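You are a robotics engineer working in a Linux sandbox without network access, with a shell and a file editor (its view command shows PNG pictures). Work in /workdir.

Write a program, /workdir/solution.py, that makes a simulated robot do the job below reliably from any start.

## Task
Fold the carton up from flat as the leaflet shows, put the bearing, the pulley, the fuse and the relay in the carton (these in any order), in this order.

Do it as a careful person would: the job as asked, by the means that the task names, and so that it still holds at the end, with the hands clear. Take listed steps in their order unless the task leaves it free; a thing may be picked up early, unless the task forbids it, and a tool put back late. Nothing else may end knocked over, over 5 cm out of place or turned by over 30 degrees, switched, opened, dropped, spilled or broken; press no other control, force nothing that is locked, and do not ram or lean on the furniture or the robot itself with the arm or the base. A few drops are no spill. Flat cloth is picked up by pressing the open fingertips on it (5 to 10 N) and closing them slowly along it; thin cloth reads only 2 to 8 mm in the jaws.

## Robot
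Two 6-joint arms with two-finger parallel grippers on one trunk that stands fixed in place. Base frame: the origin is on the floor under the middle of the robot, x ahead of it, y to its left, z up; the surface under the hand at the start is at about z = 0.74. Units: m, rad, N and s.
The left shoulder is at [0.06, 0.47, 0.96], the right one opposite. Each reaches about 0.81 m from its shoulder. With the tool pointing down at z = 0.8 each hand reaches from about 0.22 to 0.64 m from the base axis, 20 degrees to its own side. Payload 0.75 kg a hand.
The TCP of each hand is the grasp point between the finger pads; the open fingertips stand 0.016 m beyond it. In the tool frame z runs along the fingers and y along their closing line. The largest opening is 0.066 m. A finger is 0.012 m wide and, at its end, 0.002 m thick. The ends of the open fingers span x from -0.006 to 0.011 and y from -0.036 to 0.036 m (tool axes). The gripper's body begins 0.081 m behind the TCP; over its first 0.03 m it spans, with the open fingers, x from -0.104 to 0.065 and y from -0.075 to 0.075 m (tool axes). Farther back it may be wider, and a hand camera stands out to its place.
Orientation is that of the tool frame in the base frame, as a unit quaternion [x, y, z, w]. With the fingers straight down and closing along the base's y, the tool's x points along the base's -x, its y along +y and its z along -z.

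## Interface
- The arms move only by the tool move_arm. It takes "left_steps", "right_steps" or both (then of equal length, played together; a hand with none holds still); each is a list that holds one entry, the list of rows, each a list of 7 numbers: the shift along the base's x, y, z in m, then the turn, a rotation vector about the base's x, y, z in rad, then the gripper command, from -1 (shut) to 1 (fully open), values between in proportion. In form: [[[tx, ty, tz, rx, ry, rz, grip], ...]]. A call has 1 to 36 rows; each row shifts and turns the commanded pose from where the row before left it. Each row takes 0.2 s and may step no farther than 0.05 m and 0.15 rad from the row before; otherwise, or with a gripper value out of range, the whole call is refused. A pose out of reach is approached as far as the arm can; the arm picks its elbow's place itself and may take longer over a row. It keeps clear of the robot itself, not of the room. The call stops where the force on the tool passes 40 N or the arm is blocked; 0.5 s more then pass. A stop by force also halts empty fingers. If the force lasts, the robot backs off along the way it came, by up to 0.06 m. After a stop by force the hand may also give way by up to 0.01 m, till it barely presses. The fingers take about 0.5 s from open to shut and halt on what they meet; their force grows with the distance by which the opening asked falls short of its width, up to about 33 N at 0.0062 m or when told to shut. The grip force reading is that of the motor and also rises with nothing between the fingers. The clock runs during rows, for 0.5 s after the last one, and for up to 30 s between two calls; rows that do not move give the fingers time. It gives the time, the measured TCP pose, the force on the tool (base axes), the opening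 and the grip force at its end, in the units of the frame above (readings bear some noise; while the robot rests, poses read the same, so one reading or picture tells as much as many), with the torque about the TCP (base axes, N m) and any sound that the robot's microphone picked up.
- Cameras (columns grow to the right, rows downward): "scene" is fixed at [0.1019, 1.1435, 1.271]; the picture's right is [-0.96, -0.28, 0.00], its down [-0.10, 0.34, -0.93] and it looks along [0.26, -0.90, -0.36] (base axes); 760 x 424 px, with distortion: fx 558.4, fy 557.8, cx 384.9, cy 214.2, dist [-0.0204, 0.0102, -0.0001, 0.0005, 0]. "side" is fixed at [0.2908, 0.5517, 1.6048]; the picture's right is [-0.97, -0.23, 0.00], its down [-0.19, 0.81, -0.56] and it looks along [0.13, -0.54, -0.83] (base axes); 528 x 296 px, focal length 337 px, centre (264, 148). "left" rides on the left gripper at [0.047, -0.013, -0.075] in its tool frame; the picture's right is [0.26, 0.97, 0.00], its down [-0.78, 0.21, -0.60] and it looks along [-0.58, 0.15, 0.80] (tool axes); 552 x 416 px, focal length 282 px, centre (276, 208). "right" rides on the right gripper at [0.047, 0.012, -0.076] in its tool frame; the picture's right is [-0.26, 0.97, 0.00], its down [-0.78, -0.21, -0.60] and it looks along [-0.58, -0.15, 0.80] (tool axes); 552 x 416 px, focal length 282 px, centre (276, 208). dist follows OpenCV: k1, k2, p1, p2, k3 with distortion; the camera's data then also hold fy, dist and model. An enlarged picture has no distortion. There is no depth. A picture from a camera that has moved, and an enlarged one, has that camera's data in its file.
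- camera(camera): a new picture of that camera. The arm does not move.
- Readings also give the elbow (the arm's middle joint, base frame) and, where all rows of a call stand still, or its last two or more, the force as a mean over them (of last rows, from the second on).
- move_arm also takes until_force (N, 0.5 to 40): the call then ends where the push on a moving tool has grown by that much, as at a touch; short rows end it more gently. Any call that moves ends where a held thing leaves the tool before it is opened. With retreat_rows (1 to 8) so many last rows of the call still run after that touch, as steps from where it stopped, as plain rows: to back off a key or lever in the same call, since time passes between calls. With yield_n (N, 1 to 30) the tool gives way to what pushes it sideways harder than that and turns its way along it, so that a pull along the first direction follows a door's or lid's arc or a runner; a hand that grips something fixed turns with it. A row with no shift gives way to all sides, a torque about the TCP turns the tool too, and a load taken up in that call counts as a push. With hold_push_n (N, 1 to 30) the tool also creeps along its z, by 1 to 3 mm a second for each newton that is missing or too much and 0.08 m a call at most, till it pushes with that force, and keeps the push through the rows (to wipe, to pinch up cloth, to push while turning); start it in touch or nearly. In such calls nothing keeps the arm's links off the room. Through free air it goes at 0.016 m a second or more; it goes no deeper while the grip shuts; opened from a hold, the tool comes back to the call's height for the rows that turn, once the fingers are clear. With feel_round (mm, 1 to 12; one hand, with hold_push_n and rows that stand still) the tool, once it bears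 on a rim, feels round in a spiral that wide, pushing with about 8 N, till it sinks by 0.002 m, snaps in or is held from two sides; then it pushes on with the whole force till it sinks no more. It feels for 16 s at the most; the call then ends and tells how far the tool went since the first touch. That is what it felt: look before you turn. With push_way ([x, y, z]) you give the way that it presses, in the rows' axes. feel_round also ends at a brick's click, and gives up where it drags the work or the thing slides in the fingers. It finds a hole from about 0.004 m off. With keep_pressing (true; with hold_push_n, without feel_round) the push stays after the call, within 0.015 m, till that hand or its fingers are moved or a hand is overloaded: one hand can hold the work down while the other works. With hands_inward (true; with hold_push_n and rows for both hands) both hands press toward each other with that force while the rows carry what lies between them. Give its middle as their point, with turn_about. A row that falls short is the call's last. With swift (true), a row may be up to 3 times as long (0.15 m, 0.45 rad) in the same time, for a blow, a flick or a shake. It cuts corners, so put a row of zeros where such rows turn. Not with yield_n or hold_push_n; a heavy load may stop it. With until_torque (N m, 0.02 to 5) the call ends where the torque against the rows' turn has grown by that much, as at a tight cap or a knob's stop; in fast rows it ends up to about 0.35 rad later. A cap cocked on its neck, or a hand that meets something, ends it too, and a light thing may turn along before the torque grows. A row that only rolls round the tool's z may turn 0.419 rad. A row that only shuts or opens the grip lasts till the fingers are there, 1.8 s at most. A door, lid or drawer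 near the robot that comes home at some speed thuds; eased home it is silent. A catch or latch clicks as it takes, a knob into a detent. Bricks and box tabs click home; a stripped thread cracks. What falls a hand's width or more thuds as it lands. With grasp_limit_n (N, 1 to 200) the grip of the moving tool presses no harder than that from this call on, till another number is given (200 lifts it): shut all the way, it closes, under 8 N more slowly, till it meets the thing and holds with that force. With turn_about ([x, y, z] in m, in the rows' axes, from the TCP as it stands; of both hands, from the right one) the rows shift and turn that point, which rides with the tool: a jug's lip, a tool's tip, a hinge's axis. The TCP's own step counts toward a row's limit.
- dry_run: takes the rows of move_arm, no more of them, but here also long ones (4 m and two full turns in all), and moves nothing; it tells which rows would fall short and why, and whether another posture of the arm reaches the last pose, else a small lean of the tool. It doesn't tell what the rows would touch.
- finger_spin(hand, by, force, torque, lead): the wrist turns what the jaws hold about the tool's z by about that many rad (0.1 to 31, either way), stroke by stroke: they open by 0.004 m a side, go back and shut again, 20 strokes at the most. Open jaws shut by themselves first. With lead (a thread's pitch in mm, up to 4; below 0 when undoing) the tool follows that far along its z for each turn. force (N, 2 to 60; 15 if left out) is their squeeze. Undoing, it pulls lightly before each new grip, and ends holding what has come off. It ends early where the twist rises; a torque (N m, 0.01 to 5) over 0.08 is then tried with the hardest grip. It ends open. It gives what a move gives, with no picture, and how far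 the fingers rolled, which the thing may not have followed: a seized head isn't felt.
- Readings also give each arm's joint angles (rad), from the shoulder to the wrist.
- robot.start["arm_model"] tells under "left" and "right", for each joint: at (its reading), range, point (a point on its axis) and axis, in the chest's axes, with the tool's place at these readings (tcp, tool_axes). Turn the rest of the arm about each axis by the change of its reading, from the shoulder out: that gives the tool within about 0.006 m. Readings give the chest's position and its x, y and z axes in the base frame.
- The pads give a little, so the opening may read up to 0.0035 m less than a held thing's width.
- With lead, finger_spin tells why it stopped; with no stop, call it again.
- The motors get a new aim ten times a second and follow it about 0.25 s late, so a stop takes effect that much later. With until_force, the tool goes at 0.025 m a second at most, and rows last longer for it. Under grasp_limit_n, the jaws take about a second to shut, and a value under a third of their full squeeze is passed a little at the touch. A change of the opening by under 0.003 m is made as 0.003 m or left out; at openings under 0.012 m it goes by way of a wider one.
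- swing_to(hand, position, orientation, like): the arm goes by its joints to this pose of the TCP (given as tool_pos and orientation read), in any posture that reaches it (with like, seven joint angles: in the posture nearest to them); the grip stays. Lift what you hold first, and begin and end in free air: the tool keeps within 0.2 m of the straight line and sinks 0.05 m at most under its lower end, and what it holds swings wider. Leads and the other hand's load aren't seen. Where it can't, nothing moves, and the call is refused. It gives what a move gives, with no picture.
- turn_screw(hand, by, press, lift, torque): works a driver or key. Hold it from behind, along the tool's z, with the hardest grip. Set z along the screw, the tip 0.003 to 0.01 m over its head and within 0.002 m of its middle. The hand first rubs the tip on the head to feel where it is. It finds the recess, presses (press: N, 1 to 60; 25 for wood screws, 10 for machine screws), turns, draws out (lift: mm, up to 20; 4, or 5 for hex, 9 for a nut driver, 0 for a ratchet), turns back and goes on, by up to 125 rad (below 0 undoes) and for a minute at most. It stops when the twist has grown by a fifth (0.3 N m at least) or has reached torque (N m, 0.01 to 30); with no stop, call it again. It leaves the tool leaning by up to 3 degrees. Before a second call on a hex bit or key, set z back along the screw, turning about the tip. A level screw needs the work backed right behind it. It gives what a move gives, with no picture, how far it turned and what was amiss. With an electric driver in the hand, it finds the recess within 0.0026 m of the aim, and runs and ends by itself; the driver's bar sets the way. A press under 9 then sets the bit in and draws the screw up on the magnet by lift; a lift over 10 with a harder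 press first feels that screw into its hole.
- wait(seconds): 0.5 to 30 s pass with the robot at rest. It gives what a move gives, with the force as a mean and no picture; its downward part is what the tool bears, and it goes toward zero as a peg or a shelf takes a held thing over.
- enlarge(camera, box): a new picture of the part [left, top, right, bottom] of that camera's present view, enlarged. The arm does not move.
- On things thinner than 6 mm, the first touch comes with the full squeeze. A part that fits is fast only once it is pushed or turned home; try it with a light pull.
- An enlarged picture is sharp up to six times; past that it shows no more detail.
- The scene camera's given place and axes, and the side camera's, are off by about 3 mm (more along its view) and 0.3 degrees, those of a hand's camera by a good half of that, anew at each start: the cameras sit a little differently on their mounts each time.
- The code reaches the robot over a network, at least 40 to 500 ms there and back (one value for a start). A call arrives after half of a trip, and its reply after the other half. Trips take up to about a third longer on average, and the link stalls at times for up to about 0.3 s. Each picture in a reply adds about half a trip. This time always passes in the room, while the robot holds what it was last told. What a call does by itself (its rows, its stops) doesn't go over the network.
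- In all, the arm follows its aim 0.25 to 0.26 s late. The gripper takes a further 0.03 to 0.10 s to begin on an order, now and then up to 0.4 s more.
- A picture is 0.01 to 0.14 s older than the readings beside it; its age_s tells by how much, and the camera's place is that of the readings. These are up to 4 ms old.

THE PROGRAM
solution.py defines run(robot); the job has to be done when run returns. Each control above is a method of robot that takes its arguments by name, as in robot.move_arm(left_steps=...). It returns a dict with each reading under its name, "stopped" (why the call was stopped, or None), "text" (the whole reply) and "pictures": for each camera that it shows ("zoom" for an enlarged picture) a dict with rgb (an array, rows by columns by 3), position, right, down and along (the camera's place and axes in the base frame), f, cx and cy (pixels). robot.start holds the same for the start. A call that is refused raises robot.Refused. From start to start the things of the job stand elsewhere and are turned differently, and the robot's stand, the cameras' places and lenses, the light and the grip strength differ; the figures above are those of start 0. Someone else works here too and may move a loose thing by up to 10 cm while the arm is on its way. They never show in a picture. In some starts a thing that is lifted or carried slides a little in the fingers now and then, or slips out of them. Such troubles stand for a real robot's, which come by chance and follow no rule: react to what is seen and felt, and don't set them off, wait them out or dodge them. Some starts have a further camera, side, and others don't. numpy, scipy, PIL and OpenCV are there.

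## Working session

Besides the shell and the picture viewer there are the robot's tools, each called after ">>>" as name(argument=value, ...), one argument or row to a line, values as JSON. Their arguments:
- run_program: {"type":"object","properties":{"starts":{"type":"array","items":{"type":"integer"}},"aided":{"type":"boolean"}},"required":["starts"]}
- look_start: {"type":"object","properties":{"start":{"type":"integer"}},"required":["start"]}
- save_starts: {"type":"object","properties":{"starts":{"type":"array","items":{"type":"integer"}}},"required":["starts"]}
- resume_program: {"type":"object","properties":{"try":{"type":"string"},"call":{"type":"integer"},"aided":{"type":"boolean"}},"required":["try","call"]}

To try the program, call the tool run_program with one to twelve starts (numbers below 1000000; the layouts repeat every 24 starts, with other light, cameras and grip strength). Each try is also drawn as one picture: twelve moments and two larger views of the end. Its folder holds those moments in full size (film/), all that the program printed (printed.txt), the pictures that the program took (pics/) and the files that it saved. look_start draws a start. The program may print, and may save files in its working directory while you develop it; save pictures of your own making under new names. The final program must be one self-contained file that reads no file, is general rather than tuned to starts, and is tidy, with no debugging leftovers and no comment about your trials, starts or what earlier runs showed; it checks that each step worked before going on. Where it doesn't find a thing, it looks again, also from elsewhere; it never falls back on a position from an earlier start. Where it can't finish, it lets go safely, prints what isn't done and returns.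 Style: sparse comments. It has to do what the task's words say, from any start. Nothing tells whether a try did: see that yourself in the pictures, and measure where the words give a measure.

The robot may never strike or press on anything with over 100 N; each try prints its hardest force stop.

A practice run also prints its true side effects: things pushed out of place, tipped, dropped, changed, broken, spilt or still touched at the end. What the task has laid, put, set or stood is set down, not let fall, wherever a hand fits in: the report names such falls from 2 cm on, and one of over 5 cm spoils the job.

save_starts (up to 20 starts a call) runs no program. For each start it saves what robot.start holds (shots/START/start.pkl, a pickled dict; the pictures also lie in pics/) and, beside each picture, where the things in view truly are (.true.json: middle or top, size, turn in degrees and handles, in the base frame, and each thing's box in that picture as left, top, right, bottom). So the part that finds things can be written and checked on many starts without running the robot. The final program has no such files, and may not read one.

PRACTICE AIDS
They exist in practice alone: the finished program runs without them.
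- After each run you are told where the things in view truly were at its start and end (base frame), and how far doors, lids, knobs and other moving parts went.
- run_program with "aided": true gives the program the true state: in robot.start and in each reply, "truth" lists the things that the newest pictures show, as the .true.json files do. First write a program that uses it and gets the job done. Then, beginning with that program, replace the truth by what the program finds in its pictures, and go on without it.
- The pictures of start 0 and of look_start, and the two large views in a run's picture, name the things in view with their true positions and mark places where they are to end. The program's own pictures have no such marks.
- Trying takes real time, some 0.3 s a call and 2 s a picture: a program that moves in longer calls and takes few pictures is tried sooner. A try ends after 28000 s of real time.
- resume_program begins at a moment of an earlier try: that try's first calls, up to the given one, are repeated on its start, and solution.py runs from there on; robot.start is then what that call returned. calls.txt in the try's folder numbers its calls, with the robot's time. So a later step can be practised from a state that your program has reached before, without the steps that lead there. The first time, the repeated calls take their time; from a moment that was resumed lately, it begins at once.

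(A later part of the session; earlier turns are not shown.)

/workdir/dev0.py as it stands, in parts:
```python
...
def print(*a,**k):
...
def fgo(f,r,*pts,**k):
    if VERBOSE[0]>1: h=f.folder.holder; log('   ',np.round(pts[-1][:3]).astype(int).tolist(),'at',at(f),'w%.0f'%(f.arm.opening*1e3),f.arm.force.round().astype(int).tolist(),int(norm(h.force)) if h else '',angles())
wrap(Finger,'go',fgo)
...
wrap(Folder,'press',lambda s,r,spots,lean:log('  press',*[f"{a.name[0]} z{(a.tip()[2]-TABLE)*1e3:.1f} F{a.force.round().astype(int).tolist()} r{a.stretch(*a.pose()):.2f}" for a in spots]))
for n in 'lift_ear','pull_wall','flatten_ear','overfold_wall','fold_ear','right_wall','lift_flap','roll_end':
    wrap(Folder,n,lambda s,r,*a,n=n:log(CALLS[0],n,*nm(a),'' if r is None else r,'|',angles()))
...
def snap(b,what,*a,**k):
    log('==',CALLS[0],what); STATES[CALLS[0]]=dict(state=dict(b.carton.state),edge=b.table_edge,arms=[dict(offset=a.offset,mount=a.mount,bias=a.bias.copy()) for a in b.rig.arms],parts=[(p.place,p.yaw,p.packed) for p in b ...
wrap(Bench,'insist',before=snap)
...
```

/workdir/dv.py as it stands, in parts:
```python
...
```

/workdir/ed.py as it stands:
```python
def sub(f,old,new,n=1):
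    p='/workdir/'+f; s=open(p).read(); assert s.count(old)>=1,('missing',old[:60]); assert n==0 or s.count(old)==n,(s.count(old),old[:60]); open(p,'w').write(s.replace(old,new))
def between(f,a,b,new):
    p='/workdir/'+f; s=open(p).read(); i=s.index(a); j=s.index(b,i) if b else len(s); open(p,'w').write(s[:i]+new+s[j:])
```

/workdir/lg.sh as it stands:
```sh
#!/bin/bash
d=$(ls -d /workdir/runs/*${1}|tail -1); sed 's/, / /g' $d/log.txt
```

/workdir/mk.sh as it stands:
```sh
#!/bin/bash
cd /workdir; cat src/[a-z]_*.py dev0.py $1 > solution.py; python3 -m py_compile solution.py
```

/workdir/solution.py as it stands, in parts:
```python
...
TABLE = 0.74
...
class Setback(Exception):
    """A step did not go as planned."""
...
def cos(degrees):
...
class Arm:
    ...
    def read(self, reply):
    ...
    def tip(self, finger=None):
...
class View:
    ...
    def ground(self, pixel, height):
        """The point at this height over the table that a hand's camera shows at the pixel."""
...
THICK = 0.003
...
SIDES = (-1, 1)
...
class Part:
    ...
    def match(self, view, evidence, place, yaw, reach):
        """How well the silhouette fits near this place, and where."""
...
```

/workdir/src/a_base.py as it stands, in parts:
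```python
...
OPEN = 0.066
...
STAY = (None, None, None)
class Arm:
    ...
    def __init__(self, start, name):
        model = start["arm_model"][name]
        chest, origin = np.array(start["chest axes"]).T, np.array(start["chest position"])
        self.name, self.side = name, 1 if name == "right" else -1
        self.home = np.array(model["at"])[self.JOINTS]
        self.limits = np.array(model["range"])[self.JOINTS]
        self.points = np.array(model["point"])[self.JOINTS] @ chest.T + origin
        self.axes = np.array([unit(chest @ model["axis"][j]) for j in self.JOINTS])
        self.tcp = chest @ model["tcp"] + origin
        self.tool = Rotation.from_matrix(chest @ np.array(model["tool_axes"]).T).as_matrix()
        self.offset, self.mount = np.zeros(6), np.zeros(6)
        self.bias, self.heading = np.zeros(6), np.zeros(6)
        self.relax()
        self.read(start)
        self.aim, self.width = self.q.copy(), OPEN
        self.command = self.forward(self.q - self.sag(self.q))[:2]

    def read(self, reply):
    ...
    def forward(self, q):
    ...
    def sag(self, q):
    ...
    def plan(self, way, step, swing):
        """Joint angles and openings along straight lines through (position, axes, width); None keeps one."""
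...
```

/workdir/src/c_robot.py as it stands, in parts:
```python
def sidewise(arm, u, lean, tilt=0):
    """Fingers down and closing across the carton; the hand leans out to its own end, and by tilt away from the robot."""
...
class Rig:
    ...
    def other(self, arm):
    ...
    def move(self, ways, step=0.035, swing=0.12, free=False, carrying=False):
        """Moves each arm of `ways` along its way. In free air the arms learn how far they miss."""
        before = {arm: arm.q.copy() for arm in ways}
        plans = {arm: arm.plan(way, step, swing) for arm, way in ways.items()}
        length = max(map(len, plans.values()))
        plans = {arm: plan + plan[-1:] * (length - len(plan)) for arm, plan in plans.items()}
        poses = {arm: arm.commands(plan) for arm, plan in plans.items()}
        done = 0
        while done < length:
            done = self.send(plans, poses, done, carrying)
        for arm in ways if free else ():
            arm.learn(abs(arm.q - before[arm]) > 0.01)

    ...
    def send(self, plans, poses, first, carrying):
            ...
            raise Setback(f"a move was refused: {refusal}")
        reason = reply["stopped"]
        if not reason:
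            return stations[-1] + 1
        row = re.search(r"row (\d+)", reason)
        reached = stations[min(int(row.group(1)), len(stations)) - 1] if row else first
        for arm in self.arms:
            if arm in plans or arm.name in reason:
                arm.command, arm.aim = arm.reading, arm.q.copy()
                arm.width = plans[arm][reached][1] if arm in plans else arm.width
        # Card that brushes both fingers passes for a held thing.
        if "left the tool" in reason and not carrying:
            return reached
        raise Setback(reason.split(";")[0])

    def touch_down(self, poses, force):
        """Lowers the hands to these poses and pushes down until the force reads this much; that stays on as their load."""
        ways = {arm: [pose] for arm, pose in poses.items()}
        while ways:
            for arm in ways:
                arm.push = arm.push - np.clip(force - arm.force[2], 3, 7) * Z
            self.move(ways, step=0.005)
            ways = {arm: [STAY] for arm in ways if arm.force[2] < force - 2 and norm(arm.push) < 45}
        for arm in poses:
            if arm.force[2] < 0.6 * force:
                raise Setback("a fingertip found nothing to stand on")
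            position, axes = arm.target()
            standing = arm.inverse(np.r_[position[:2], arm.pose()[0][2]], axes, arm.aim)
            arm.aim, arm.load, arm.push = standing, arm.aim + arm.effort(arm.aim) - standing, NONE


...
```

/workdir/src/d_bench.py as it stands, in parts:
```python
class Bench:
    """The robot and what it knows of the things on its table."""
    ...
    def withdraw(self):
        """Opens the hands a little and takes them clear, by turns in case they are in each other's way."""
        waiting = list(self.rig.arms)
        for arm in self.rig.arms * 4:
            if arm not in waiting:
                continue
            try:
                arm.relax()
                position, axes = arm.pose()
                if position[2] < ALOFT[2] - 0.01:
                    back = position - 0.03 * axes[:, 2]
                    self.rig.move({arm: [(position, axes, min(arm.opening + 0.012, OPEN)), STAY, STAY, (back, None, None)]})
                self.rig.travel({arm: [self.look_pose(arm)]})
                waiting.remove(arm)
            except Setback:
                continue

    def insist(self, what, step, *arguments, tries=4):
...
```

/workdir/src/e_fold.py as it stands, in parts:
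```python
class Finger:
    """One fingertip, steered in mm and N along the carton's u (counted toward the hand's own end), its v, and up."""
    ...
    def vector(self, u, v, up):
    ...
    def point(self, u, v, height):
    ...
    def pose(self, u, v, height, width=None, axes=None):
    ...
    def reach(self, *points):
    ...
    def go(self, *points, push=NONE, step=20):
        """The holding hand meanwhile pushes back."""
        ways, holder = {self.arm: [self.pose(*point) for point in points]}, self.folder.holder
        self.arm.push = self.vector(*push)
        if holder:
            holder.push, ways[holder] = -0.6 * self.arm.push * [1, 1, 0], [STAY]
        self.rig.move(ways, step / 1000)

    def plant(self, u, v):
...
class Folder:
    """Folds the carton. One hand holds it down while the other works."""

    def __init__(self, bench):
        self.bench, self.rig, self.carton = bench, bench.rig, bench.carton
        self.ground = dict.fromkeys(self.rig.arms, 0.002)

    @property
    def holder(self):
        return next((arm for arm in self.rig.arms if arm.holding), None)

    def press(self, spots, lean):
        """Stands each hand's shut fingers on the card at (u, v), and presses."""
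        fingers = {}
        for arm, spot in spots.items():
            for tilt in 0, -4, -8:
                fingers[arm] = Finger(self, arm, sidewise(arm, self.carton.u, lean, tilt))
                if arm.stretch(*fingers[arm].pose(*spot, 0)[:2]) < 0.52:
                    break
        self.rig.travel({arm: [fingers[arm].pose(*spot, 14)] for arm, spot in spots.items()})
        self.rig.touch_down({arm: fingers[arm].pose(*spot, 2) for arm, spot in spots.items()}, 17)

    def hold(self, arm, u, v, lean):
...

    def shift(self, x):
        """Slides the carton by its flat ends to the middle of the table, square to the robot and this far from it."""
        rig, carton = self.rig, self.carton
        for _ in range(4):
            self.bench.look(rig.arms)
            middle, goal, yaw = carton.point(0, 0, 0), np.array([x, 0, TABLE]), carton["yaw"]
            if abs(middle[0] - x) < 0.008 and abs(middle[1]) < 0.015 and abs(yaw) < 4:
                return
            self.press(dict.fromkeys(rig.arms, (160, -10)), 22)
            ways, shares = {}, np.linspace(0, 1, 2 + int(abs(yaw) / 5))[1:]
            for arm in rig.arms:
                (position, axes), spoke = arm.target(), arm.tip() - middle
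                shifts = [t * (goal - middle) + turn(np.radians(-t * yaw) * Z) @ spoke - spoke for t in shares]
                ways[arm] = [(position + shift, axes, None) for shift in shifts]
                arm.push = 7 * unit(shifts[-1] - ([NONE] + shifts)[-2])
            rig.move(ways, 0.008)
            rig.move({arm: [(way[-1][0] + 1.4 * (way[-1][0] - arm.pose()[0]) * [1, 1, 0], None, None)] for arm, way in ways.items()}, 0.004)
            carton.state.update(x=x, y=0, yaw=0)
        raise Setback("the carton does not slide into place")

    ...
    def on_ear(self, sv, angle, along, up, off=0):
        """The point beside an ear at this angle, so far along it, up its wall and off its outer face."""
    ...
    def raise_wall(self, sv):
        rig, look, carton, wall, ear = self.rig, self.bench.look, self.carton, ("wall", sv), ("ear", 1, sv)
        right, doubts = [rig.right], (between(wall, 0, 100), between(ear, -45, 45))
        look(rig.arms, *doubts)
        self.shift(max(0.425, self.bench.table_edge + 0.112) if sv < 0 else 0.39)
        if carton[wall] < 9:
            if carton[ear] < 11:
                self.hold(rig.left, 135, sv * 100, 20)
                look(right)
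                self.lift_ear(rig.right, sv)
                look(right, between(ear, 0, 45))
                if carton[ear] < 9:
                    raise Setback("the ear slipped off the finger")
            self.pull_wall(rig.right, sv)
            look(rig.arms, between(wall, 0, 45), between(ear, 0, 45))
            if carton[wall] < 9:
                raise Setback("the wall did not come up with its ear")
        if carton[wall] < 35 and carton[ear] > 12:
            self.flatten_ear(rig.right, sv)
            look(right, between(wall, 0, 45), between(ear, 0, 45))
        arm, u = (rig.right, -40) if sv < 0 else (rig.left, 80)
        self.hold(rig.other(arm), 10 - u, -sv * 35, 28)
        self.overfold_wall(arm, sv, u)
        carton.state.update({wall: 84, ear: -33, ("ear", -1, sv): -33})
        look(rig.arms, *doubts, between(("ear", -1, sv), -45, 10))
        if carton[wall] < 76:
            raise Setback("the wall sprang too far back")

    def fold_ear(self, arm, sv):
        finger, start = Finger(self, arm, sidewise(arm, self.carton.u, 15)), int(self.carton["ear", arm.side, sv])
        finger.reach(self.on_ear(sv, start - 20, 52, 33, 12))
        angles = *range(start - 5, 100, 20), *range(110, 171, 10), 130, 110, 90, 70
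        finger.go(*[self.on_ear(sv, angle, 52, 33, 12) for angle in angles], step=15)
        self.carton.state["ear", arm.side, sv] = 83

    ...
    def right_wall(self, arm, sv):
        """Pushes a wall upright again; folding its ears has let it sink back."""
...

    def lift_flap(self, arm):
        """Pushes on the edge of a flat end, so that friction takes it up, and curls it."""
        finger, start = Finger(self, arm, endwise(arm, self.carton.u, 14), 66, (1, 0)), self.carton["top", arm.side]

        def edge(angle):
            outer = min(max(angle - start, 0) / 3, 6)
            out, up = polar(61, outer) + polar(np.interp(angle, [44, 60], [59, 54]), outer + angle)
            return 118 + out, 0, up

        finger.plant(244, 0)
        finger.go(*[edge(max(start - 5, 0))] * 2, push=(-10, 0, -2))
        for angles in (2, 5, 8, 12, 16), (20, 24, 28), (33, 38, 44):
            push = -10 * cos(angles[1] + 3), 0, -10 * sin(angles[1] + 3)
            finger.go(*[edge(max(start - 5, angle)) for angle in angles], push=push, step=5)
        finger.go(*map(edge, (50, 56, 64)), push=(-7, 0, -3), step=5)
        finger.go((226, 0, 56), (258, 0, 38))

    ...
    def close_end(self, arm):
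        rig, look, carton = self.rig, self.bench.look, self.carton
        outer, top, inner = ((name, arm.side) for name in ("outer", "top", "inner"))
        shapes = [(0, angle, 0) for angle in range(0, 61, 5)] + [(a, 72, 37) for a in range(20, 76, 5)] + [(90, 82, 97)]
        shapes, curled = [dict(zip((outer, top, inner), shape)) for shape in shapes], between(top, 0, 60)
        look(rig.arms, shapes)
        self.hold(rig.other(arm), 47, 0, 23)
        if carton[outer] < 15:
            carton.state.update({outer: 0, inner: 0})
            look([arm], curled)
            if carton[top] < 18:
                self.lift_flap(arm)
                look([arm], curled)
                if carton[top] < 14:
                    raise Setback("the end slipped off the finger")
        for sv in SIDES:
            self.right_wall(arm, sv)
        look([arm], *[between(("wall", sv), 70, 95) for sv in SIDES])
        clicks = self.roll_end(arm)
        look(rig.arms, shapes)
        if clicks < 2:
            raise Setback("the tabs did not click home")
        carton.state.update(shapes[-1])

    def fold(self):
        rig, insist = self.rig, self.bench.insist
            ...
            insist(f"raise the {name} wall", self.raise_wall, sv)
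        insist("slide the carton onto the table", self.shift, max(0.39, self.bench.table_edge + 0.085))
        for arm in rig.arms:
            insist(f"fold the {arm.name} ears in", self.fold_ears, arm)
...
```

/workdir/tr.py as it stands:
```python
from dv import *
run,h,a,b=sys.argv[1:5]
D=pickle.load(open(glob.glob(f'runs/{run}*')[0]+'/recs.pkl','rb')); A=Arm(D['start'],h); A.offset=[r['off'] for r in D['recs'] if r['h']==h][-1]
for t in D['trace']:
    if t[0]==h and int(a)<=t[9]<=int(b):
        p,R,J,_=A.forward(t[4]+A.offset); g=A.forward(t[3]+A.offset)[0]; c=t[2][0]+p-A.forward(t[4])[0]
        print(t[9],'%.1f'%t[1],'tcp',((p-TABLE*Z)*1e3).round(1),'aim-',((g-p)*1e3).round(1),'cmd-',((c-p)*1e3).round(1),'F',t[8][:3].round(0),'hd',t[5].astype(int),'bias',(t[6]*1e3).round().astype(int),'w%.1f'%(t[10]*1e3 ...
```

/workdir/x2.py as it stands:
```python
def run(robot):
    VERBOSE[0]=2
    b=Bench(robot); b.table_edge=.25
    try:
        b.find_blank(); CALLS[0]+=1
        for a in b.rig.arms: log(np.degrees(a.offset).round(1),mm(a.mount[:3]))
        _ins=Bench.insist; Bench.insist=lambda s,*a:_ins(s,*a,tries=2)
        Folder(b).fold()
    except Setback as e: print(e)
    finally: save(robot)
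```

```bash
cd /workdir
python3 - <<'E'
from ed import *
sub('src/c_robot.py','np.clip(force - arm.force[2], 3, 7)','np.clip(force - arm.force[2], 2.5, 5)')
sub('src/d_bench.py','''        waiting = list(self.rig.arms)
        for arm in self.rig.arms * 4:
''','''        waiting = sorted(self.rig.arms, key=lambda arm: arm.holding)
        for arm in waiting * 4:
''')
sub('src/e_fold.py','''        self.rig.touch_down({arm: fingers[arm].pose(*spot, 2) for arm, spot in spots.items()}, 17)
''','''        self.rig.touch_down({arm: fingers[arm].pose(*spot, 4) for arm, spot in spots.items()}, 17)
        self.ground.update({arm: arm.tip()[2] - TABLE - THICK for arm in spots})
''')
between('src/e_fold.py','    def shift(self, x):','            ways, shares','''    def shift(self, x, slack=1):
        """Slides the carton by its flat ends to the middle of the table, square to the robot and this far from it."""
        rig, carton = self.rig, self.carton
        flat = [arm for arm in rig.arms if carton["outer", arm.side] < 15]
        for _ in range(4):
            self.bench.look(rig.arms)
            middle, goal, yaw = carton.point(0, 0, 0), np.array([x, 0, TABLE]), carton["yaw"]
            if not flat or max(abs(middle[0] - x) / 0.008, abs(middle[1]) / 0.015, abs(yaw) / 4) < slack:
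                return
            self.press({arm: (160, -10) if arm in flat else (47, 0) for arm in rig.arms}, 23)
''')
sub('src/e_fold.py','''        look(rig.arms, *doubts)
        self.shift(max(0.425''','''        look(rig.arms, *doubts)
        if carton[wall] >= 76:
            return
        self.shift(max(0.425''')
sub('src/e_fold.py','''        right, doubts = [rig.right], (between(wall, 0, 100), between(ear, -45, 45))
''','''        right, doubts = [rig.right], (between(wall, 0, 100), between(ear, -45, 45), between(("ear", -1, sv), -45, 10))
''')
sub('src/e_fold.py','''look(rig.arms, *doubts, between(("ear", -1, sv), -45, 10))''','look(rig.arms, *doubts)')
between('src/e_fold.py','    def fold_ear(self, arm, sv):','    def lift_flap','''    def push_wall(self, arm, sv, angle):
        """Pushes a standing wall to this angle, from outside if that is past upright."""
        finger, side = Finger(self, arm, sidewise(arm, self.carton.u, 20)), np.sign(angle - 90)
        finger.reach((85, sv * (77 + 29 * side), 43))
        finger.go((85, sv * (77 + 57 * cos(angle) + 8.5 * side), 43), push=(0, -3 * sv * side, 0), step=8)
        finger.go((85, sv * (77 + 23 * side), 43), step=10)

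    def fold_ear(self, arm, sv):
        wall, ear = ("wall", sv), ("ear", arm.side, sv)
        # The ear of a wall that leans in would catch on the flat end.
        if self.carton[wall] > 88:
            self.push_wall(arm, sv, min(78, 78 - 1.7 * (self.carton[wall] - 91)))
            self.carton.state[wall] = 86
        finger, start = Finger(self, arm, sidewise(arm, self.carton.u, 15)), int(self.carton[ear])
        finger.reach(self.on_ear(sv, start - 20, 52, 33, 12))
        angles = *range(start - 5, 100, 20), *range(110, 171, 10), 130, 110, 90, 70
        finger.go(*[self.on_ear(sv, angle, 52, 33, 12) for angle in angles], step=15)
        self.carton.state[ear] = 80

    def fold_ears(self, arm):
        rig, look, carton = self.rig, self.bench.look, self.carton
        doubts = [between(("ear", arm.side, sv), -45, 85) for sv in SIDES]
        look(rig.arms, *doubts, *self.WALLS)
        self.shift(self.station, 2)
        self.hold(rig.other(arm), 47, 0, 23)
        look([arm])
        for sv in SIDES:
            if carton["ear", arm.side, sv] < 50:
                self.fold_ear(arm, sv)
        look([arm], *doubts)
        if min(carton["ear", arm.side, sv] for sv in SIDES) < 50:
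            raise Setback("an ear still stands out")
        carton.state.update({("ear", arm.side, sv): 80 for sv in SIDES})

''')
sub('src/e_fold.py','''    """Folds the carton. One hand holds it down while the other works."""

''','''    """Folds the carton. One hand holds it down while the other works."""

    WALLS = [between(("wall", sv), 70, 100) for sv in SIDES]

''')
sub('src/e_fold.py','''        self.ground = dict.fromkeys(self.rig.arms, 0.002)
''','''        self.ground = dict.fromkeys(self.rig.arms, 0.002)
        self.station = max(0.39, bench.table_edge + 0.085)
''')
sub('src/e_fold.py','''        look(rig.arms, shapes)
        self.hold(''','''        look(rig.arms, shapes)
        self.shift(self.station, 2.5)
        self.hold(''')
sub('src/e_fold.py','''            self.right_wall(arm, sv)
        look([arm], *[between(("wall", sv), 70, 95) for sv in SIDES])
''','''            self.push_wall(arm, sv, 100)
        look([arm], *self.WALLS)
''')
sub('src/e_fold.py','''        insist("slide the carton onto the table", self.shift, max(0.39, self.bench.table_edge + 0.085))
''','')
sub('dev0.py',"'right_wall'","'push_wall'")
E
cat > mkr.py <<'E'
# usage: mkr.py RUN stepcall body.py  -> builds solution.py that restores the bench; prints the call to resume at
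import sys,glob,pickle,numpy as np,subprocess,re
run,call,body=sys.argv[1],int(sys.argv[2]),sys.argv[3]
d=glob.glob(f'runs/{run}*')[0]; D=pickle.load(open(d+'/recs.pkl','rb')); S=D['states'][call]
def plain(x):
    if isinstance(x,dict): return {k:plain(v) for k,v in x.items()}
    if isinstance(x,(list,tuple)): return [plain(v) for v in x]
    if isinstance(x,np.ndarray): return x.tolist()
    if isinstance(x,np.generic): return x.item()
    return x
open('x_r.py','w').write(f'''
SAVED={plain(S)!r}
def restore(robot):
    b=Bench(robot); b.carton.state=dict(SAVED['state']); b.table_edge=SAVED['edge']
    for a,s in zip(b.rig.arms,SAVED['arms']):
        a.offset,a.mount,a.bias=(np.array(s[k]) for k in ('offset','mount','bias'))
        if 'command' in s: a.command=tuple(map(np.array,s['command'])); a.aim=np.array(s['aim']); a.heading=np.array(s['heading']); a.width=s['width']
    for p,(place,yaw,packed) in zip(b.parts,SAVED['parts']): p.place,p.yaw,p.packed=(None if place is None else np.array(place)),yaw,packed
    return b
'''+open(body).read())
subprocess.run(['./mk.sh','x_r.py'])
L=open(d+'/calls.txt').read().split('\n'); print(d); print('\n'.join(l[:90] for l in L if re.match(r'\s*(\d+)',l) and abs(int(re.match(r'\s*(\d+)',l).group(1))-call)<4))
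E
python3 - <<'E'
from ed import *
sub('dev0.py',"dict(offset=a.offset,mount=a.mount,bias=a.bias.copy())","dict(offset=a.offset,mount=a.mount,bias=a.bias.copy(),command=a.command,aim=a.aim.copy(),heading=a.heading.copy(),width=a.width)")
E
grep '^==' runs/045_start4/log.txt; python3 -c "
import pickle;D=pickle.load(open('/workdir/runs/045_start4/recs.pkl','rb'));print(D.keys(),list(D.get('states',{})))"; head -3 runs/045_start4/calls.txt | cut -c1-200
```

```text
== 16 raise the front wall
== 81 raise the back wall
== 143 slide the carton onto the table
== 152 fold the left ears in
== 166 fold the right ears in
== 182 roll the left end over
dict_keys(['start', 'recs', 'trace', 'states']) [16, 81, 143, 152, 166, 182]
1 0.2 s camera
2 6.1 s move_arm
3 6.3 s camera
```

```bash
cd /workdir && ./mk.sh x2.py && echo ok
```

```text
ok
```

>>> run_program(
  starts=[4],
  aided=true,
)

```text
start 4: the program ran to its end; ended at 526 s after 285 calls; force stops 0; side effects: none; picture: runs/047_start4/film.png
truly, at the start (base frame, m): carton middle [0.412, -0.015, 0.741], turned -88.0 degrees; bearing middle [0.458, 0.274, 0.75], turned 107.0 degrees; carton inside top [0.416, -0.014, 0.743], turned -88.0 degrees; pulley middle [0.488, 0.381, 0.755], turned 166.0 degrees; fuse middle [0.283, -0.354, 0.754], turned 149.0 degrees; relay middle [0.627, -0.362, 0.756], turned 27.0 degrees; carton left front ear middle [0.302, 0.131, 0.741], turned to 0.0 degrees (shut 90.0, open 0.0); carton left outer wall middle [0.407, 0.133, 0.741], turned to 0.0 degrees (shut 90.0, open 0.0); carton left wall top middle [0.405, 0.165, 0.741], turned to 0.0 degrees (shut 90.0, open 0.0); carton left inner wall middle [0.404, 0.197, 0.741], turned to 0.0 degrees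 (shut 90.0, open 0.0); carton right front ear middle [0.314, -0.168, 0.741], turned to 0.0 degrees (shut 90.0, open 0.0); carton front wall middle [0.307, -0.019, 0.741], turned to 0.0 degrees (shut 90.0, open 0.0); carton right outer wall middle [0.418, -0.162, 0.741], turned to 0.0 degrees (shut 90.0, open 0.0); carton right wall top middle [0.42, -0.194, 0.741], turned to 0.0 degrees (shut 90.0, open 0.0); carton right inner wall middle [0.421, -0.226, 0.741], turned to 0.0 degrees (shut 90.0, open 0.0); carton left back ear middle [0.511, 0.139, 0.741], turned to 0.0 degrees (shut 90.0, open 0.0)
truly, at the end (base frame, m): carton middle [0.398, 0.005, 0.741], turned -90.0 degrees; bearing middle [0.373, 0.31, 0.75], turned 106.0 degrees; carton inside top [0.402, 0.005, 0.743], turned -90.0 degrees; pulley middle [0.488, 0.381, 0.755], turned 166.0 degrees; fuse middle [0.283, -0.354, 0.754], turned 149.0 degrees; relay middle [0.627, -0.362, 0.756], turned 27.0 degrees; carton left wall top middle [0.397, 0.12, 0.8], turned to 76.3 degrees (shut 90.0, open 0.0); carton right wall top middle [0.398, -0.11, 0.8], turned to 80.6 degrees (shut 90.0, open 0.0); carton left outer wall middle [0.397, 0.123, 0.771], turned to 89.7 degrees (shut 90.0, open 0.0); carton right outer wall middle [0.398, -0.114, 0.771], turned to 89.6 degrees (shut 90.0, open 0.0); carton left inner wall middle [0.397, 0.116, 0.773], turned to 102.8 degrees (shut 90.0, open 0.0); carton right inner wall middle [0.398, -0.107, 0.772], turned to 98.6 degrees (shut 90.0, open 0.0); carton right front ear middle [0.356, -0.111, 0.77], turned to 89.6 degrees (shut 90.0, open 0.0); carton left front ear middle [0.355, 0.12, 0.77], turned to 89.6 degrees (shut 90.0, open 0.0); carton left back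 ear middle [0.439, 0.12, 0.77], turned to 89.6 degrees (shut 90.0, open 0.0); carton right back ear middle [0.44, -0.11, 0.77], turned to 89.6 degrees (shut 90.0, open 0.0)
truly, parts that move: carton left front ear turns from 90 (shut) to 0 (open) degrees: 0 at the start, -74.8 to 106.2 on the way, 89.6 at the end; carton left outer wall turns from 90 (shut) to 0 (open) degrees: 0 at the start, -0.1 to 92.2 on the way, 89.7 at the end; carton left wall top turns from 90 (shut) to 0 (open) degrees: 0 at the start, 0 to 79.8 on the way, 76.3 at the end; carton left inner wall turns from 90 (shut) to 0 (open) degrees: 0 at the start, 0 to 118.7 on the way, 102.8 at the end; carton right front ear turns from 90 (shut) to 0 (open) degrees: 0 at the start, -74.8 to 90.4 on the way, 89.6 at the end; carton front wall turns from 90 (shut) to 0 (open) degrees: 0 at the start, 0 to 160.5 on the way, 88.7 at the end; carton right outer wall turns from 90 (shut) to 0 (open) degrees: 0 at the start, -1.9 to 90.5 on the way, 89.6 at the end; carton right wall top turns from 90 (shut) to 0 (open) degrees: 0 at the start, 0 to 99.7 on the way, 80.6 at the end
roll the left end over: the tabs did not click home
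```

```bash
cd /workdir && ./lg.sh | cut -c1-150 | sed -n '/== .* roll the left/,$p'; ./lg.sh | grep -E 'press|plant' | cut -c1-100 | head -14
```

```text
== 156 roll the left end over
159 look lr [400 6] -1.3 z0.4 q0.99 n369 low=-1 lwt=5 liw=-5 | c=[398 7] 0 bw=77 fw=79 lbe=79 lfe=80 rbe=80 rfe=80
159 look lr [400 6] -1.3 z0.4 q0.99 n369 | c=[398 7] 0 
  press r z2.8 F[-4 -5 17] r0.48
164 look l [401 7] -1.1 z0.7 q1.00 n178 lwt=3 | c=[398 7] 0 bw=77 fw=79 lbe=79 lfe=80 rbe=80 rfe=80
  plant [246 -2 0] ground 1.0 F 18
    [238 0 0] at [239 -2 0] w66 [-10 14 8] 19 
    [234 0 25] at [236 -2 23] w66 [-2 10 -6] 18 liw=8 low=3 lwt=8
    [228 0 39] at [231 -1 36] w66 [0 8 -4] 16 liw=13 low=5 lwt=13
    [217 0 52] at [218 -1 48] w66 [0 6 -3] 18 liw=16 lwt=34 low=0
    [197 0 57] at [192 -1 61] w66 [-7 9 10] 16 liw=17 lwt=62
    [258 0 38] at [258 1 38] w66 [2 0 3] 16 liw=4 lwt=27
173 lift_flap left  | 
175 look l [402 8] -1.3 z0.6 q0.98 n170 lwt=31 | c=[399 8] -1 bw=77 fw=79 lbe=79 lfe=80 liw=4 lwt=27 rbe=80 rfe=80
    [85 -76 43] at [85 -79 45] w0 [-16 13 11] 14 fw=92
    [85 -100 43] at [86 -99 42] w0 [6 -7 -4] 17 fw=87
178 push_wall left -1 100  | 
    [85 76 43] at [89 82 45] w0 [16 -7 -4] 16 bw=92 fw=86
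    [85 100 43] at [86 101 42] w0 [-11 7 1] 14 bw=87
181 push_wall left 1 100  | 
183 look l [401 6] 0.2 z-0.2 q0.84 n164 fw=84 bw=84 | c=[398 9] 1 bw=87 fw=86 lbe=79 lfe=80 liw=4 lwt=27 rbe=80 rfe=80
    [226 0 20] at [233 2 19] w14 [-9 7 6] 15 lwt=26
    [191 0 73] at [189 0 72] w50 [2 0 -8] 14 liw=12 low=17 lwt=51
    [98 0 86] at [97 1 87] w66 [-6 5 4] 14 bw=82 fw=82 lbe=85 lfe=86 liw=13 low=68 lwt=67
    [71 0 76] at [73 4 78] w63 [-5 9 7] 14 lbe=105 lfe=106 liw=10 low=92 lwt=59
    [68 0 58] at [71 6 60] w55 [-8 8 8] 15 lbe=103 lfe=104 liw=26 lwt=66
    [71 0 36] at [76 3 32] w46 [-5 7 4] 14 bw=83 fw=83 lbe=92 lfe=92 liw=65 low=90 lwt=65
STOP 191 stopped in row 2 (left hand): the held thing left the tool; the commanded pose is now the measured one
    [87 0 16] at [91 4 15] w31 [8 -7 0] 5 bw=84 fw=84 lbe=90 lfe=90 liw=83 low=89 lwt=73
    rock [110 18] lean 7 w9.5 [12 -7 -10] liw=119 low=90 lwt=61
    rock [110 22] lean -4 w8.4 [-10 12 2] liw=107 lwt=73
    rock [110 22] lean -8 w9.2 [-10 14 2] liw=106 lwt=74
    rock [110 26] lean -11 w10.3 [-11 16 6] liw=105 lwt=76
    rock [111 27] lean -15 w13.2 [-4 10 6] bw=85 fw=85 liw=103 lwt=77 row=3
    rock [111 28] lean -19 w16.4 [-10 17 7] liw=102 lwt=78
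    rock [101 25] lean -19 w33.4 [-3 4 0] liw=103 lwt=76 rfe=79 row=0
    rock [101 29] lean 1 w33.4 [10 -9 -4] 
200 roll_end left 0 | 
203 look lr [407 -3] -0.2 z0.9 q0.95 n469 low=89 lwt=77 liw=97 | c=[405 -4] 1 bw=85 fw=85 lbe=90 lfe=90 liw=103 low=90 lwt=76 rbe=80 rfe=79
PRINT roll the left end over: the tabs did not click home
208 look lr [407 -4] -0.3 z0.7 q0.96 n466 low=87 lwt=74 liw=97 | c=[405 -4] 1 bw=85 fw=85 lbe=90 lfe=90 liw=103 low=90 lwt=76 rbe=80 rfe=79
208 look lr [407 -4] -0.3 z0.7 q0.96 n467 | c=[405 -4] 1 
  press r z2.8 F[-6 -6 18] r0.49
    [85 -76 43] at [86 -79 44] w0 [-16 14 11] 18 fw=91 liw=104 lwt=75
    [85 -100 43] at [86 -99 41] w0 [5 -5 -5] 20 
214 push_wall left -1 100  | 
    [85 76 43] at [89 83 46] w0 [17 -8 -4] 19 bw=91 liw=105 lwt=74
    [85 100 43] at [85 101 43] w0 [-13 8 1] 19 
217 push_wall left 1 100  | 
219 look l [405 -3] 0.9 z-0.2 q0.93 n200 fw=90 bw=88 | c=[404 -3] 2 bw=91 fw=91 lbe=90 lfe=90 liw=105 low=90 lwt=74 rbe=80 rfe=79
    [98 0 86] at [95 -3 88] w66 [-6 4 4] 17 
    [71 0 76] at [71 0 77] w63 [-7 9 6] 20 bw=90 fw=90 liw=106 lwt=73
    [68 0 58] at [69 0 56] w55 [-8 7 3] 18 bw=89 fw=89 liw=107 lwt=72
    [71 0 36] at [77 0 30] w45 [-6 7 4] 18 bw=88 fw=88 lbe=89 lfe=89 liw=82 low=85 lwt=54
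    [87 0 16] at [88 0 14] w32 [-8 7 2] 18 bw=87 fw=87 lbe=90 lfe=90 liw=94 low=88 lwt=63
    rock [111 16] lean 7 w9.2 [11 -6 -3] liw=119 low=90 lwt=61 rbe=79
    rock [112 15] lean -5 w8.6 [-11 14 7] liw=105 lwt=75
    rock [112 15] lean -8 w9.9 [-12 16 7] liw=102 lwt=79
  TXT 229 heard: click click
    rock [113 15] lean -12 w13.0 [-11 18 7] liw=101 lwt=80
    rock [114 14] lean -16 w16.6 [-11 18 6] 
    rock [107 15] lean -16 w32.8 [-10 13 2] bw=88 fw=88 lwt=78
    rock [103 18] lean 0 w32.5 [10 -10 -5] 
232 roll_end left 2 | 
235 look lr [411 -6] -1.1 z0.6 q0.93 n476 low=88 lwt=73 liw=97 | c=[409 -7] 0 bw=88 fw=88 lbe=90 lfe=90 liw=101 low=90 lwt=78 rbe=79 rfe=79
== 235 roll the right end over
235 look lr [411 -6] -1.1 z0.7 q0.95 n477 row=0 rwt=4 riw=-5 | c=[409 -7] 0 bw=88 fw=88 lbe=90 lfe=90 liw=101 low=90 lwt=78 rbe=79 rfe=79
235 look lr [411 -6] -1.1 z0.6 q0.95 n476 | c=[409 -7] 0 
  press l z6.2 F[-11 11 17] r0.50 r z3.7 F[-6 -6 17] r0.40
243 look lr [393 1] -1.4 z0.5 q0.93 n477 | c=[391 0] -1 
  press l z6.4 F[-4 4 17] r0.48
248 look r [394 -3] -1.3 z0.5 q0.92 n162 rwt=3 | c=[392 -2] -1 bw=88 fw=88 lbe=90 lfe=90 liw=101 low=90 lwt=78 rbe=79 rfe=79
  plant [246 -3 0] ground 0.3 F 13
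    [238 0 0] at [238 -2 0] w66 [-10 -15 7] 18 
    [234 0 25] at [234 1 25] w66 [0 -8 -6] 20 riw=8 row=4 rwt=9
    [228 0 39] at [229 1 37] w66 [0 -7 -5] 20 riw=12 row=7 rwt=13
    [217 0 52] at [218 0 50] w66 [1 -6 -4] 18 riw=15 row=6 rwt=28
    [197 0 57] at [192 -2 57] w66 [-6 -8 3] 18 riw=12 row=12 rwt=48
    [258 0 38] at [258 0 39] w66 [7 3 -5] 13 rwt=20 row=0 riw=0
256 lift_flap right  | 
258 look r [395 4] -0.9 z0.1 q0.81 n176 rwt=22 | c=[394 -2] 0 bw=88 fw=88 lbe=90 lfe=90 liw=101 low=90 lwt=78 rbe=79 rfe=79 rwt=20
    [85 -76 43] at [85 -79 45] w0 [-12 -12 9] 12 fw=91 liw=102 lwt=77
    [85 -100 43] at [85 -98 43] w0 [6 7 -5] 15 
261 push_wall right -1 100  | 
    [85 76 43] at [87 81 47] w0 [15 8 -3] 14 bw=91
    [85 100 43] at [85 100 43] w0 [-10 -8 1] 12 
264 push_wall right 1 100  | 
266 look r [395 3] -2.2 z-0.2 q0.81 n151 fw=90 bw=89 | c=[393 -3] -1 bw=91 fw=91 lbe=90 lfe=90 liw=102 low=90 lwt=77 rbe=79 rfe=79 rwt=20
    [231 0 11] at [245 5 9] w14 [-9 -12 6] 14 rwt=18
    [191 0 73] at [191 1 74] w49 [2 0 3] 14 bw=89 fw=89 riw=10 row=20 rwt=52
    [98 0 86] at [97 2 88] w66 [-5 -5 4] 14 rbe=88 rfe=88 riw=9 row=74 rwt=63
    [71 0 76] at [78 8 77] w63 [-10 -16 10] 15 rbe=90 rfe=90 riw=8 row=90 rwt=60
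    [68 0 58] at [73 9 58] w57 [-3 -8 5] 14 riw=9 rwt=82
    [71 0 36] at [78 9 35] w48 [-4 -10 8] 14 riw=20 rwt=100
    [87 0 16] at [93 10 19] w31 [-6 -10 8] 14 riw=51
    rock [117 20] lean 7 w10.5 [4 -4 4] riw=108 rwt=70
    rock [115 17] lean -3 w15.3 [-8 -15 6] riw=109 rwt=69
    rock [116 18] lean 7 w9.7 [9 2 1] liw=103 lwt=76 riw=119 rwt=61
    rock [117 17] lean -5 w8.6 [-8 -17 12] riw=103 rwt=78
  TXT 279 heard: click click
    rock [117 17] lean -8 w9.7 [-10 -20 9] riw=100 rwt=80
    rock [118 16] lean -12 w12.6 [-9 -19 8] riw=99 rwt=81
    rock [109 13] lean -13 w33.2 [-5 -10 0] 
    rock [105 16] lean -0 w32.8 [9 8 -6] 
282 roll_end right 2 | 
285 look lr [399 6] -0.6 z0.5 q0.94 n463 row=83 rwt=80 riw=98 | c=[398 5] 0 bw=89 fw=89 lbe=90 lfe=90 liw=103 low=90 lwt=76 rbe=90 rfe=90 riw=99 row=9
  press l z5.9 F[-9 8 18] r0.42 r z3.7 F[-7 -5 18] r0.41
  press l z5.6 F[-2 2 16] r0.37
  plant [193 -102 0] ground -0.6 F 13
  press l z6.7 F[-12 12 17] r0.51
  press l z5.8 F[-5 2 17] r0.43 r z4.0 F[-3 -5 16] r0.45
  press l z5.8 F[-10 6 19] r0.50
  plant [194 98 0] ground -0.3 F 16
  press r z1.8 F[-3 -6 16] r0.52
  press r z2.5 F[-4 -6 16] r0.48
  press l z6.3 F[-5 4 17] r0.48
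  press r z2.8 F[-4 -5 17] r0.48
  plant [246 -2 0] ground 1.0 F 18
  press r z2.8 F[-6 -6 18] r0.49
  press l z6.2 F[-11 11 17] r0.50 r z3.7 F[-6 -6 17] r0.40
```

```bash
cd /workdir && python3 tr.py 047 right 189 196 | cut -c1-120; python3 tr.py 047 left 189 196 | cut -c1-160; ./lg.sh | cut -c1-150 | sed -n '/== .* fold the left/,/== .* roll the left/p'; sed -n '190,193p' runs/047_start4/calls.txt
```

```text
189 364.8 tcp [399.  -44.7  18.6] aim- [0.3 0.1 0.1] cmd- [-3.7 -3.  -5.7] F [ 3. -1. 15.] hd [ 1  1  1  1 -1 -1] bias [
190 366.0 tcp [398.9 -44.6  18.7] aim- [ 0.4 -0.  -0. ] cmd- [-2.9 -4.3 -6.2] F [-2. -3. 14.] hd [ 1  1  1  1 -1 -1] bia
191 368.2 tcp [399.3 -44.7  18.8] aim- [ 0.1  0.1 -0.1] cmd- [-2.5 -5.3 -6.7] F [2. 1. 3.] hd [ 1  1  1  1 -1 -1] bias [
192 369.2 tcp [399.3 -44.9  19. ] aim- [ 0.   0.3 -0.3] cmd- [-2.5 -5.1 -6.9] F [2. 3. 4.] hd [ 1  1  1  1 -1 -1] bias [
193 371.1 tcp [402.4 -48.8  19.3] aim- [-3.1  4.2 -0.6] cmd- [-5.7 -1.2 -7.3] F [ 0. -1.  5.] hd [ 1  1  1  1 -1 -1] bia
194 372.3 tcp [403.2 -49.6  20.2] aim- [-3.9  5.  -1.5] cmd- [-6.5 -0.4 -8.1] F [ 1. -1.  7.] hd [ 1  1  1  1 -1 -1] bia
195 373.2 tcp [403.6 -49.8  20.3] aim- [-4.2  5.2 -1.6] cmd- [-6.8 -0.2 -8.3] F [ 1. -1. 10.] hd [ 1  1  1  1 -1 -1] bia
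196 374.1 tcp [404.8 -50.6  21.5] aim- [-5.5  6.  -2.8] cmd- [-8.1  0.6 -9.4] F [-1. -3.  9.] hd [ 1  1  1  1 -1 -1] bia
189 364.8 tcp [408.9 108.2  64.2] aim- [-5.1 -3.2 -1.3] cmd- [-5.5 -7.8  2.9] F [-8.  8.  8.] hd [ 1  1 -1 -1  1  1] bias [-4 -4  3  6  5 -5] w54.8
190 366.0 tcp [406.7 107.5  44.9] aim- [-2.9 -4.5  3.3] cmd- [-3.  -6.1  4.5] F [-5.  7.  4.] hd [ 1  1 -1 -1  1  1] bias [-4 -4  3  6  5 -5] w46.2
191 368.2 tcp [407.9 111.8  32.6] aim- [-4.1 -3.9  1.1] cmd- [-1.7 -5.3  5.6] F [-2.  2.  1.] hd [ 1  1 -1 -1  1  1] bias [-4 -4  3  6  5 -5] w30.7
192 369.2 tcp [407.9 111.2  32.5] aim- [-4.1 -3.3  1.2] cmd- [-1.8 -4.8  5.9] F [ 8. -7.  0.] hd [ 1  1 -1 -1  1  1] bias [-4 -4  3  6  5 -5] w31.1
193 371.1 tcp [408.2 118.   34.1] aim- [-4.4 -7.5 -0.6] cmd- [  1.6 -10.7  18. ] F [ 12.  -7. -10.] hd [-1 -1  1  1 -1 -1] bias [-4 -4  3  6  5 -5] w9.5
194 372.3 tcp [409.6 114.5  37.9] aim- [-5.8 -7.3 -4.3] cmd- [-4.3 -7.8 -1.9] F [-10.  12.   2.] hd [ 1  1 -1 -1  1  1] bias [-4 -4  3  6  5 -5] w8.4
195 373.2 tcp [410.6 113.6  38.1] aim- [-6.8 -7.4 -4.6] cmd- [-5.3 -8.  -2.1] F [-10.  14.   2.] hd [ 1  1 -1 -1  1  1] bias [-4 -4  3  6  5 -5] w9.2
196 374.1 tcp [414.  112.6  42.1] aim- [-10.2  -7.6  -8.8] cmd- [-8.8 -8.3 -6.1] F [-11.  16.   6.] hd [ 1  1 -1 -1  1  1] bias [-4 -4  3  6  5 -5] w10.3
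== 131 fold the left ears in
131 look lr [399 5] -1.2 z1.3 q0.93 n506 lfe=-35 lbe=-33 fw=84 bw=85 | c=[396 5] 0 bw=86 fw=85 lbe=-34 lfe=-36 rbe=-36 rfe=-35
131 look lr [399 5] -1.2 z1.3 q0.93 n508 | c=[396 5] 0 
  press r z2.5 F[-4 -6 16] r0.48
136 look l [401 6] -1.3 z0.8 q0.94 n265 | c=[398 7] 0 
    [144 -36 37] at [143 -36 37] w0 [8 -6 -4] 16 bw=85 fw=83 lfe=80
138 fold_ear left -1  | 
    [144 35 37] at [144 36 37] w0 [10 -6 -5] 17 bw=83 lbe=80
140 fold_ear left 1  | 
142 look l [401 8] -1.2 z0.8 q0.95 n243 lfe=80 lbe=90 | c=[398 8] 0 bw=83 fw=83 lbe=80 lfe=80 rbe=-36 rfe=-35
== 142 fold the right ears in
145 look lr [400 7] -1.3 z0.5 q0.95 n451 rfe=-33 rbe=-35 fw=82 bw=82 | c=[397 7] 0 bw=83 fw=83 lbe=79 lfe=80 rbe=-36 rfe=-35
145 look lr [400 7] -1.3 z0.5 q0.95 n451 | c=[397 7] 0 
  press l z6.3 F[-5 4 17] r0.48
150 look r [401 6] -1.2 z0.5 q0.95 n175 | c=[398 6] 0 
    [144 -37 39] at [143 -37 39] w0 [7 6 -5] 18 fw=79 rfe=80
152 fold_ear right -1  | 
    [144 37 39] at [143 38 40] w0 [10 7 -5] 18 bw=77 rbe=80
154 fold_ear right 1  | 
156 look r [401 4] -1.3 z0.7 q0.99 n161 rfe=80 rbe=80 | c=[399 6] 0 bw=77 fw=79 lbe=79 lfe=80 rbe=80 rfe=80
== 156 roll the left end over
190 366.0 s move_arm
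191 368.2 s move_arm
192 369.2 s move_arm
193 371.1 s move_arm
```

```bash
cd /workdir
python3 - <<'E'
from ed import *
sub('src/a_base.py','''        self.aim, self.width = self.q.copy(), OPEN
        self.command = self.forward(self.q - self.sag(self.q))[:2]
''','''        self.halt(OPEN)

    def halt(self, width):
        """At the start and after a stop, the arm is told to stay where it is."""
        self.aim, self.width, self.command = self.q.copy(), width, self.forward(self.q - self.sag(self.q))[:2]
''')
sub('src/c_robot.py','''                arm.command, arm.aim = arm.reading, arm.q.copy()
                arm.width = plans[arm][reached][1] if arm in plans else arm.width
''','''                arm.halt(plans[arm][reached][1] if arm in plans else arm.width)
''')
sub('src/c_robot.py','''        plans = {arm: arm.plan(way, step, swing) for arm, way in ways.items()}
''','''        plans = {arm: arm.plan(ways.get(arm, [STAY]), step, swing) for arm in self.arms if arm in ways or arm.holding}
''')
sub('src/e_fold.py','''        ways, holder = {self.arm: [self.pose(*point) for point in points]}, self.folder.holder
        self.arm.push = self.vector(*push)
        if holder:
            holder.push, ways[holder] = -0.6 * self.arm.push * [1, 1, 0], [STAY]
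        self.rig.move(ways, step / 1000)
''','''        self.arm.push, holder = self.vector(*push), self.rig.other(self.arm)
        if holder.holding:
            holder.push = -0.6 * self.arm.push * [1, 1, 0]
        self.rig.move({self.arm: [self.pose(*point) for point in points]}, step / 1000)
''')
between('src/e_fold.py','    @property\n    def holder','    def press(','')
sub('dev0.py',"h=f.folder.holder;","h=f.rig.other(f.arm); h=h if h.holding else None;")
E
cat x1.py; cat dv.py; ls -d runs/04*; python3 - <<'E'
import json,glob,numpy as np
for s in range(24):
    T={}
    for f in glob.glob(f'/workdir/shots/{s}/**/*.true.json',recursive=True):
        j=json.load(open(f)); j=j if isinstance(j,list) else j.get('things',j.get('truth'))
        for t in j: T[t['name']]=t
    c=T['carton']; print(s,np.round(np.array(c['centre'][:2])*100).astype(int),round(c['yaw']%180-90),*[f"{n[0]}{np.round(np.array(T[n]['centre'][:2])*100).astype(int).tolist()}"+(f"{T[n]['yaw']%180:.0f}" if n[0] in 'fr' else '') for n in ('bearing','pulley','fuse','relay') if n in T])
E
```

```text
def run(robot):
    rig=Rig(robot); C=Carton(); KNOWN.update({t['name']:t for t in robot.start.get('truth',[])})
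    try:
        sv=View(robot.start['pictures']['scene'])
        S=C.search_pose([sv],{**C.state,'x':.45},.2,90,.02); S=C.search_pose([sv],S,.024,8,.008); C.state=C.refine([sv],S,C.POSE,(5,3,2))[0]
        sight=[]
        def see(v):
            S=C.search_pose([v],C.state,.07,12,.01); S,m,q=C.refine([v],S,{**C.POSE,'z':.02,'roll':5,'pitch':5},(24,16,10,6,4,3))
            log(v.arm.name,len(m[0][0]),round(q,2))
            if q>.8 and len(m[0][0])>60: sight.append(Sighting(C,v,S,m[0]))
        for a in rig.arms: see(View(robot.start['pictures'][a.name],a))
        calibrate(rig.arms,C,sight)
        def end(a,U=.17):
            p=C.point(a.side*U,0,0); p[0]=min(p[0],.47); p[1]=-a.side*max(-a.side*p[1],.14); return p
        u=-Y
        for f in (lambda a:aimed_at(np.array([.33,-a.side*.33,TABLE]),endwise(a,u,0),.33,0),lambda a:aimed_at(np.array([.58,-a.side*.33,TABLE]),endwise(a,u,0,-22),.35,0),
                  lambda a:aimed_at(end(a),endwise(a,u,40),.24),lambda a:aimed_at(end(a)-.06*X,endwise(a,u,12),.21),lambda a:aimed_at(end(a),sidewise(a,u,25),.25),lambda a:aimed_at(end(a),sidewise(a,u,12),.19)):
            rig.move({a:[f(a),STAY] for a in rig.arms},free=True)
            for a in rig.arms: see(rig.view(a))
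            log('cal',calibrate(rig.arms,C,sight).round(1),mm([C['x'],C['y']]),round(C['yaw'],1))
        for a in rig.arms:
            rig.move({a:[aimed_at(np.array([.42,a.side*.06,TABLE]),sidewise(a,u,30),.24),STAY]},free=True); see(rig.view(a))
            rig.move({a:[aimed_at(end(a),sidewise(a,u,20),.25)]},free=True)
        log('cal',calibrate(rig.arms,C,sight).round(1),mm([C['x'],C['y']]),round(C['yaw'],1))
        for a in rig.arms: log(np.degrees(a.offset).round(1),mm(a.mount[:3]))
        for names in(('bearing','fuse'),('pulley','relay')):
            ways={}
            for a,n in zip(rig.arms,names):
                p=np.array(KNOWN[n]['centre']); d=unit((p-a.points[1])*[1,1,0]); far=norm((p-a.points[1])[:2]); t=np.clip((far-.5)*200,0,35)
                ways[a]=[aimed_at(p,tool_axes(-Z+tan(t)*d,np.cross(Z,d)),.19),STAY]
            rig.move(ways,free=True)
            for a in rig.arms: rig.view(a)
    finally: save(robot)
import pickle,json,glob,time,sys
exec(''.join(open(f).read() for f in sorted(glob.glob('/workdir/src/[a-z]_*.py'))))
def draw(C,view,state,matches=None):
    im=view.picture['rgb'][...,::-1].copy()
    for p in C.polygons(state): cv2.polylines(im,[np.clip(view.project(p)*8,-3e4,3e4).round().astype(np.int32)],True,(0,0,255),1,cv2.LINE_AA,3)
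    if matches is not None:
        for p in matches[2]: cv2.circle(im,tuple(int(round(x)) for x in p),1,(0,255,0),-1)
    return im
def mont(ims,cols=4,w=400,out='v/a.png'):
    ims=[cv2.resize(i,(w,int(i.shape[0]*w/i.shape[1])),interpolation=cv2.INTER_AREA) for i in ims]; H=max(i.shape[0] for i in ims)
    ims=[np.pad(i,((0,H-i.shape[0]),(0,0),(0,0))) for i in ims]; ims+=[ims[0]*0]*(-len(ims)%cols)
    cv2.imwrite('/workdir/'+out,np.vstack([np.hstack(ims[i:i+cols]) for i in range(0,len(ims),cols)]))
np.set_printoptions(suppress=True,linewidth=170,precision=2)
runs/040_start15
runs/040_start21
runs/040_start3
runs/040_start4
runs/041_start3
runs/042_start15
runs/042_start21
runs/042_start8
runs/043_start4
runs/044_start4
runs/045_start4
runs/046_start4
runs/047_start4
0 [38  3] 13 b[43, 33] p[65, 18] f[26, -36]30 r[46, -31]98
1 [52 -1] -2 b[65, 27] p[47, 32] f[41, -44]45 r[59, -32]159
2 [49  2] -17 b[48, 42] p[42, 27] f[41, -31]73 r[57, -32]67
3 [46 -6] 33 b[39, 42] p[40, 30] f[52, -35]163 r[55, -44]179
4 [41 -2] 2 b[46, 27] p[49, 38] f[28, -35]149 r[63, -36]27
5 [46  3] -7 b[56, 38] p[34, 30] f[50, -31]151 r[73, -33]86
6 [47  4] -16 b[63, 31] p[53, 35] f[34, -25]125 r[43, -32]77
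7 [42 -6] -4 b[26, 39] p[44, 34] f[56, -30]30 r[28, -26]138
8 [44  7] 0 b[48, 40] p[64, 16] f[39, -40]170 r[55, -27]162
9 [46  6] 15 b[32, 46] p[44, 42] f[35, -43]152 r[58, -33]159
10 [41 -1] -19 b[31, 42] p[35, 31] f[39, -30]161 r[59, -39]122
11 [49 -5] 7 b[46, 41] p[50, 31] f[48, -37]13 r[37, -32]11
12 [47  5] -11 b[40, 31] p[52, 33] f[46, -39]30 r[58, -36]88
13 [49  0] -8 b[47, 34] p[36, 37] f[45, -34]72 r[44, -47]51
14 [36  0] 7 b[28, 40] p[43, 31] f[38, -39]106 r[33, -28]64
15 [50  8] -15 b[62, 46] p[44, 32] f[48, -25]83 r[70, -19]49
16 [43 10] -30 b[50, 45] p[58, 34] f[33, -32]123 r[52, -26]159
17 [41  7] 22 b[60, 31] p[42, 36] f[33, -32]49 r[45, -28]19
18 [45  7] 0 b[37, 34] p[55, 34] f[35, -24]155 r[45, -27]0
19 [36  0] 32 b[41, 48] p[30, 30] f[59, -30]154 r[42, -45]43
20 [48  5] -29 b[57, 41] p[39, 30] f[60, -37]111 r[38, -42]149
21 [36  0] -32 b[26, 40] p[34, 31] f[26, -28]118 r[62, -34]134
22 [39  4] 3 b[32, 31] p[31, 40] f[40, -37]105 r[62, -20]36
23 [46  9] -11 b[32, 35] p[54, 34] f[46, -31]44 r[59, -28]54
```

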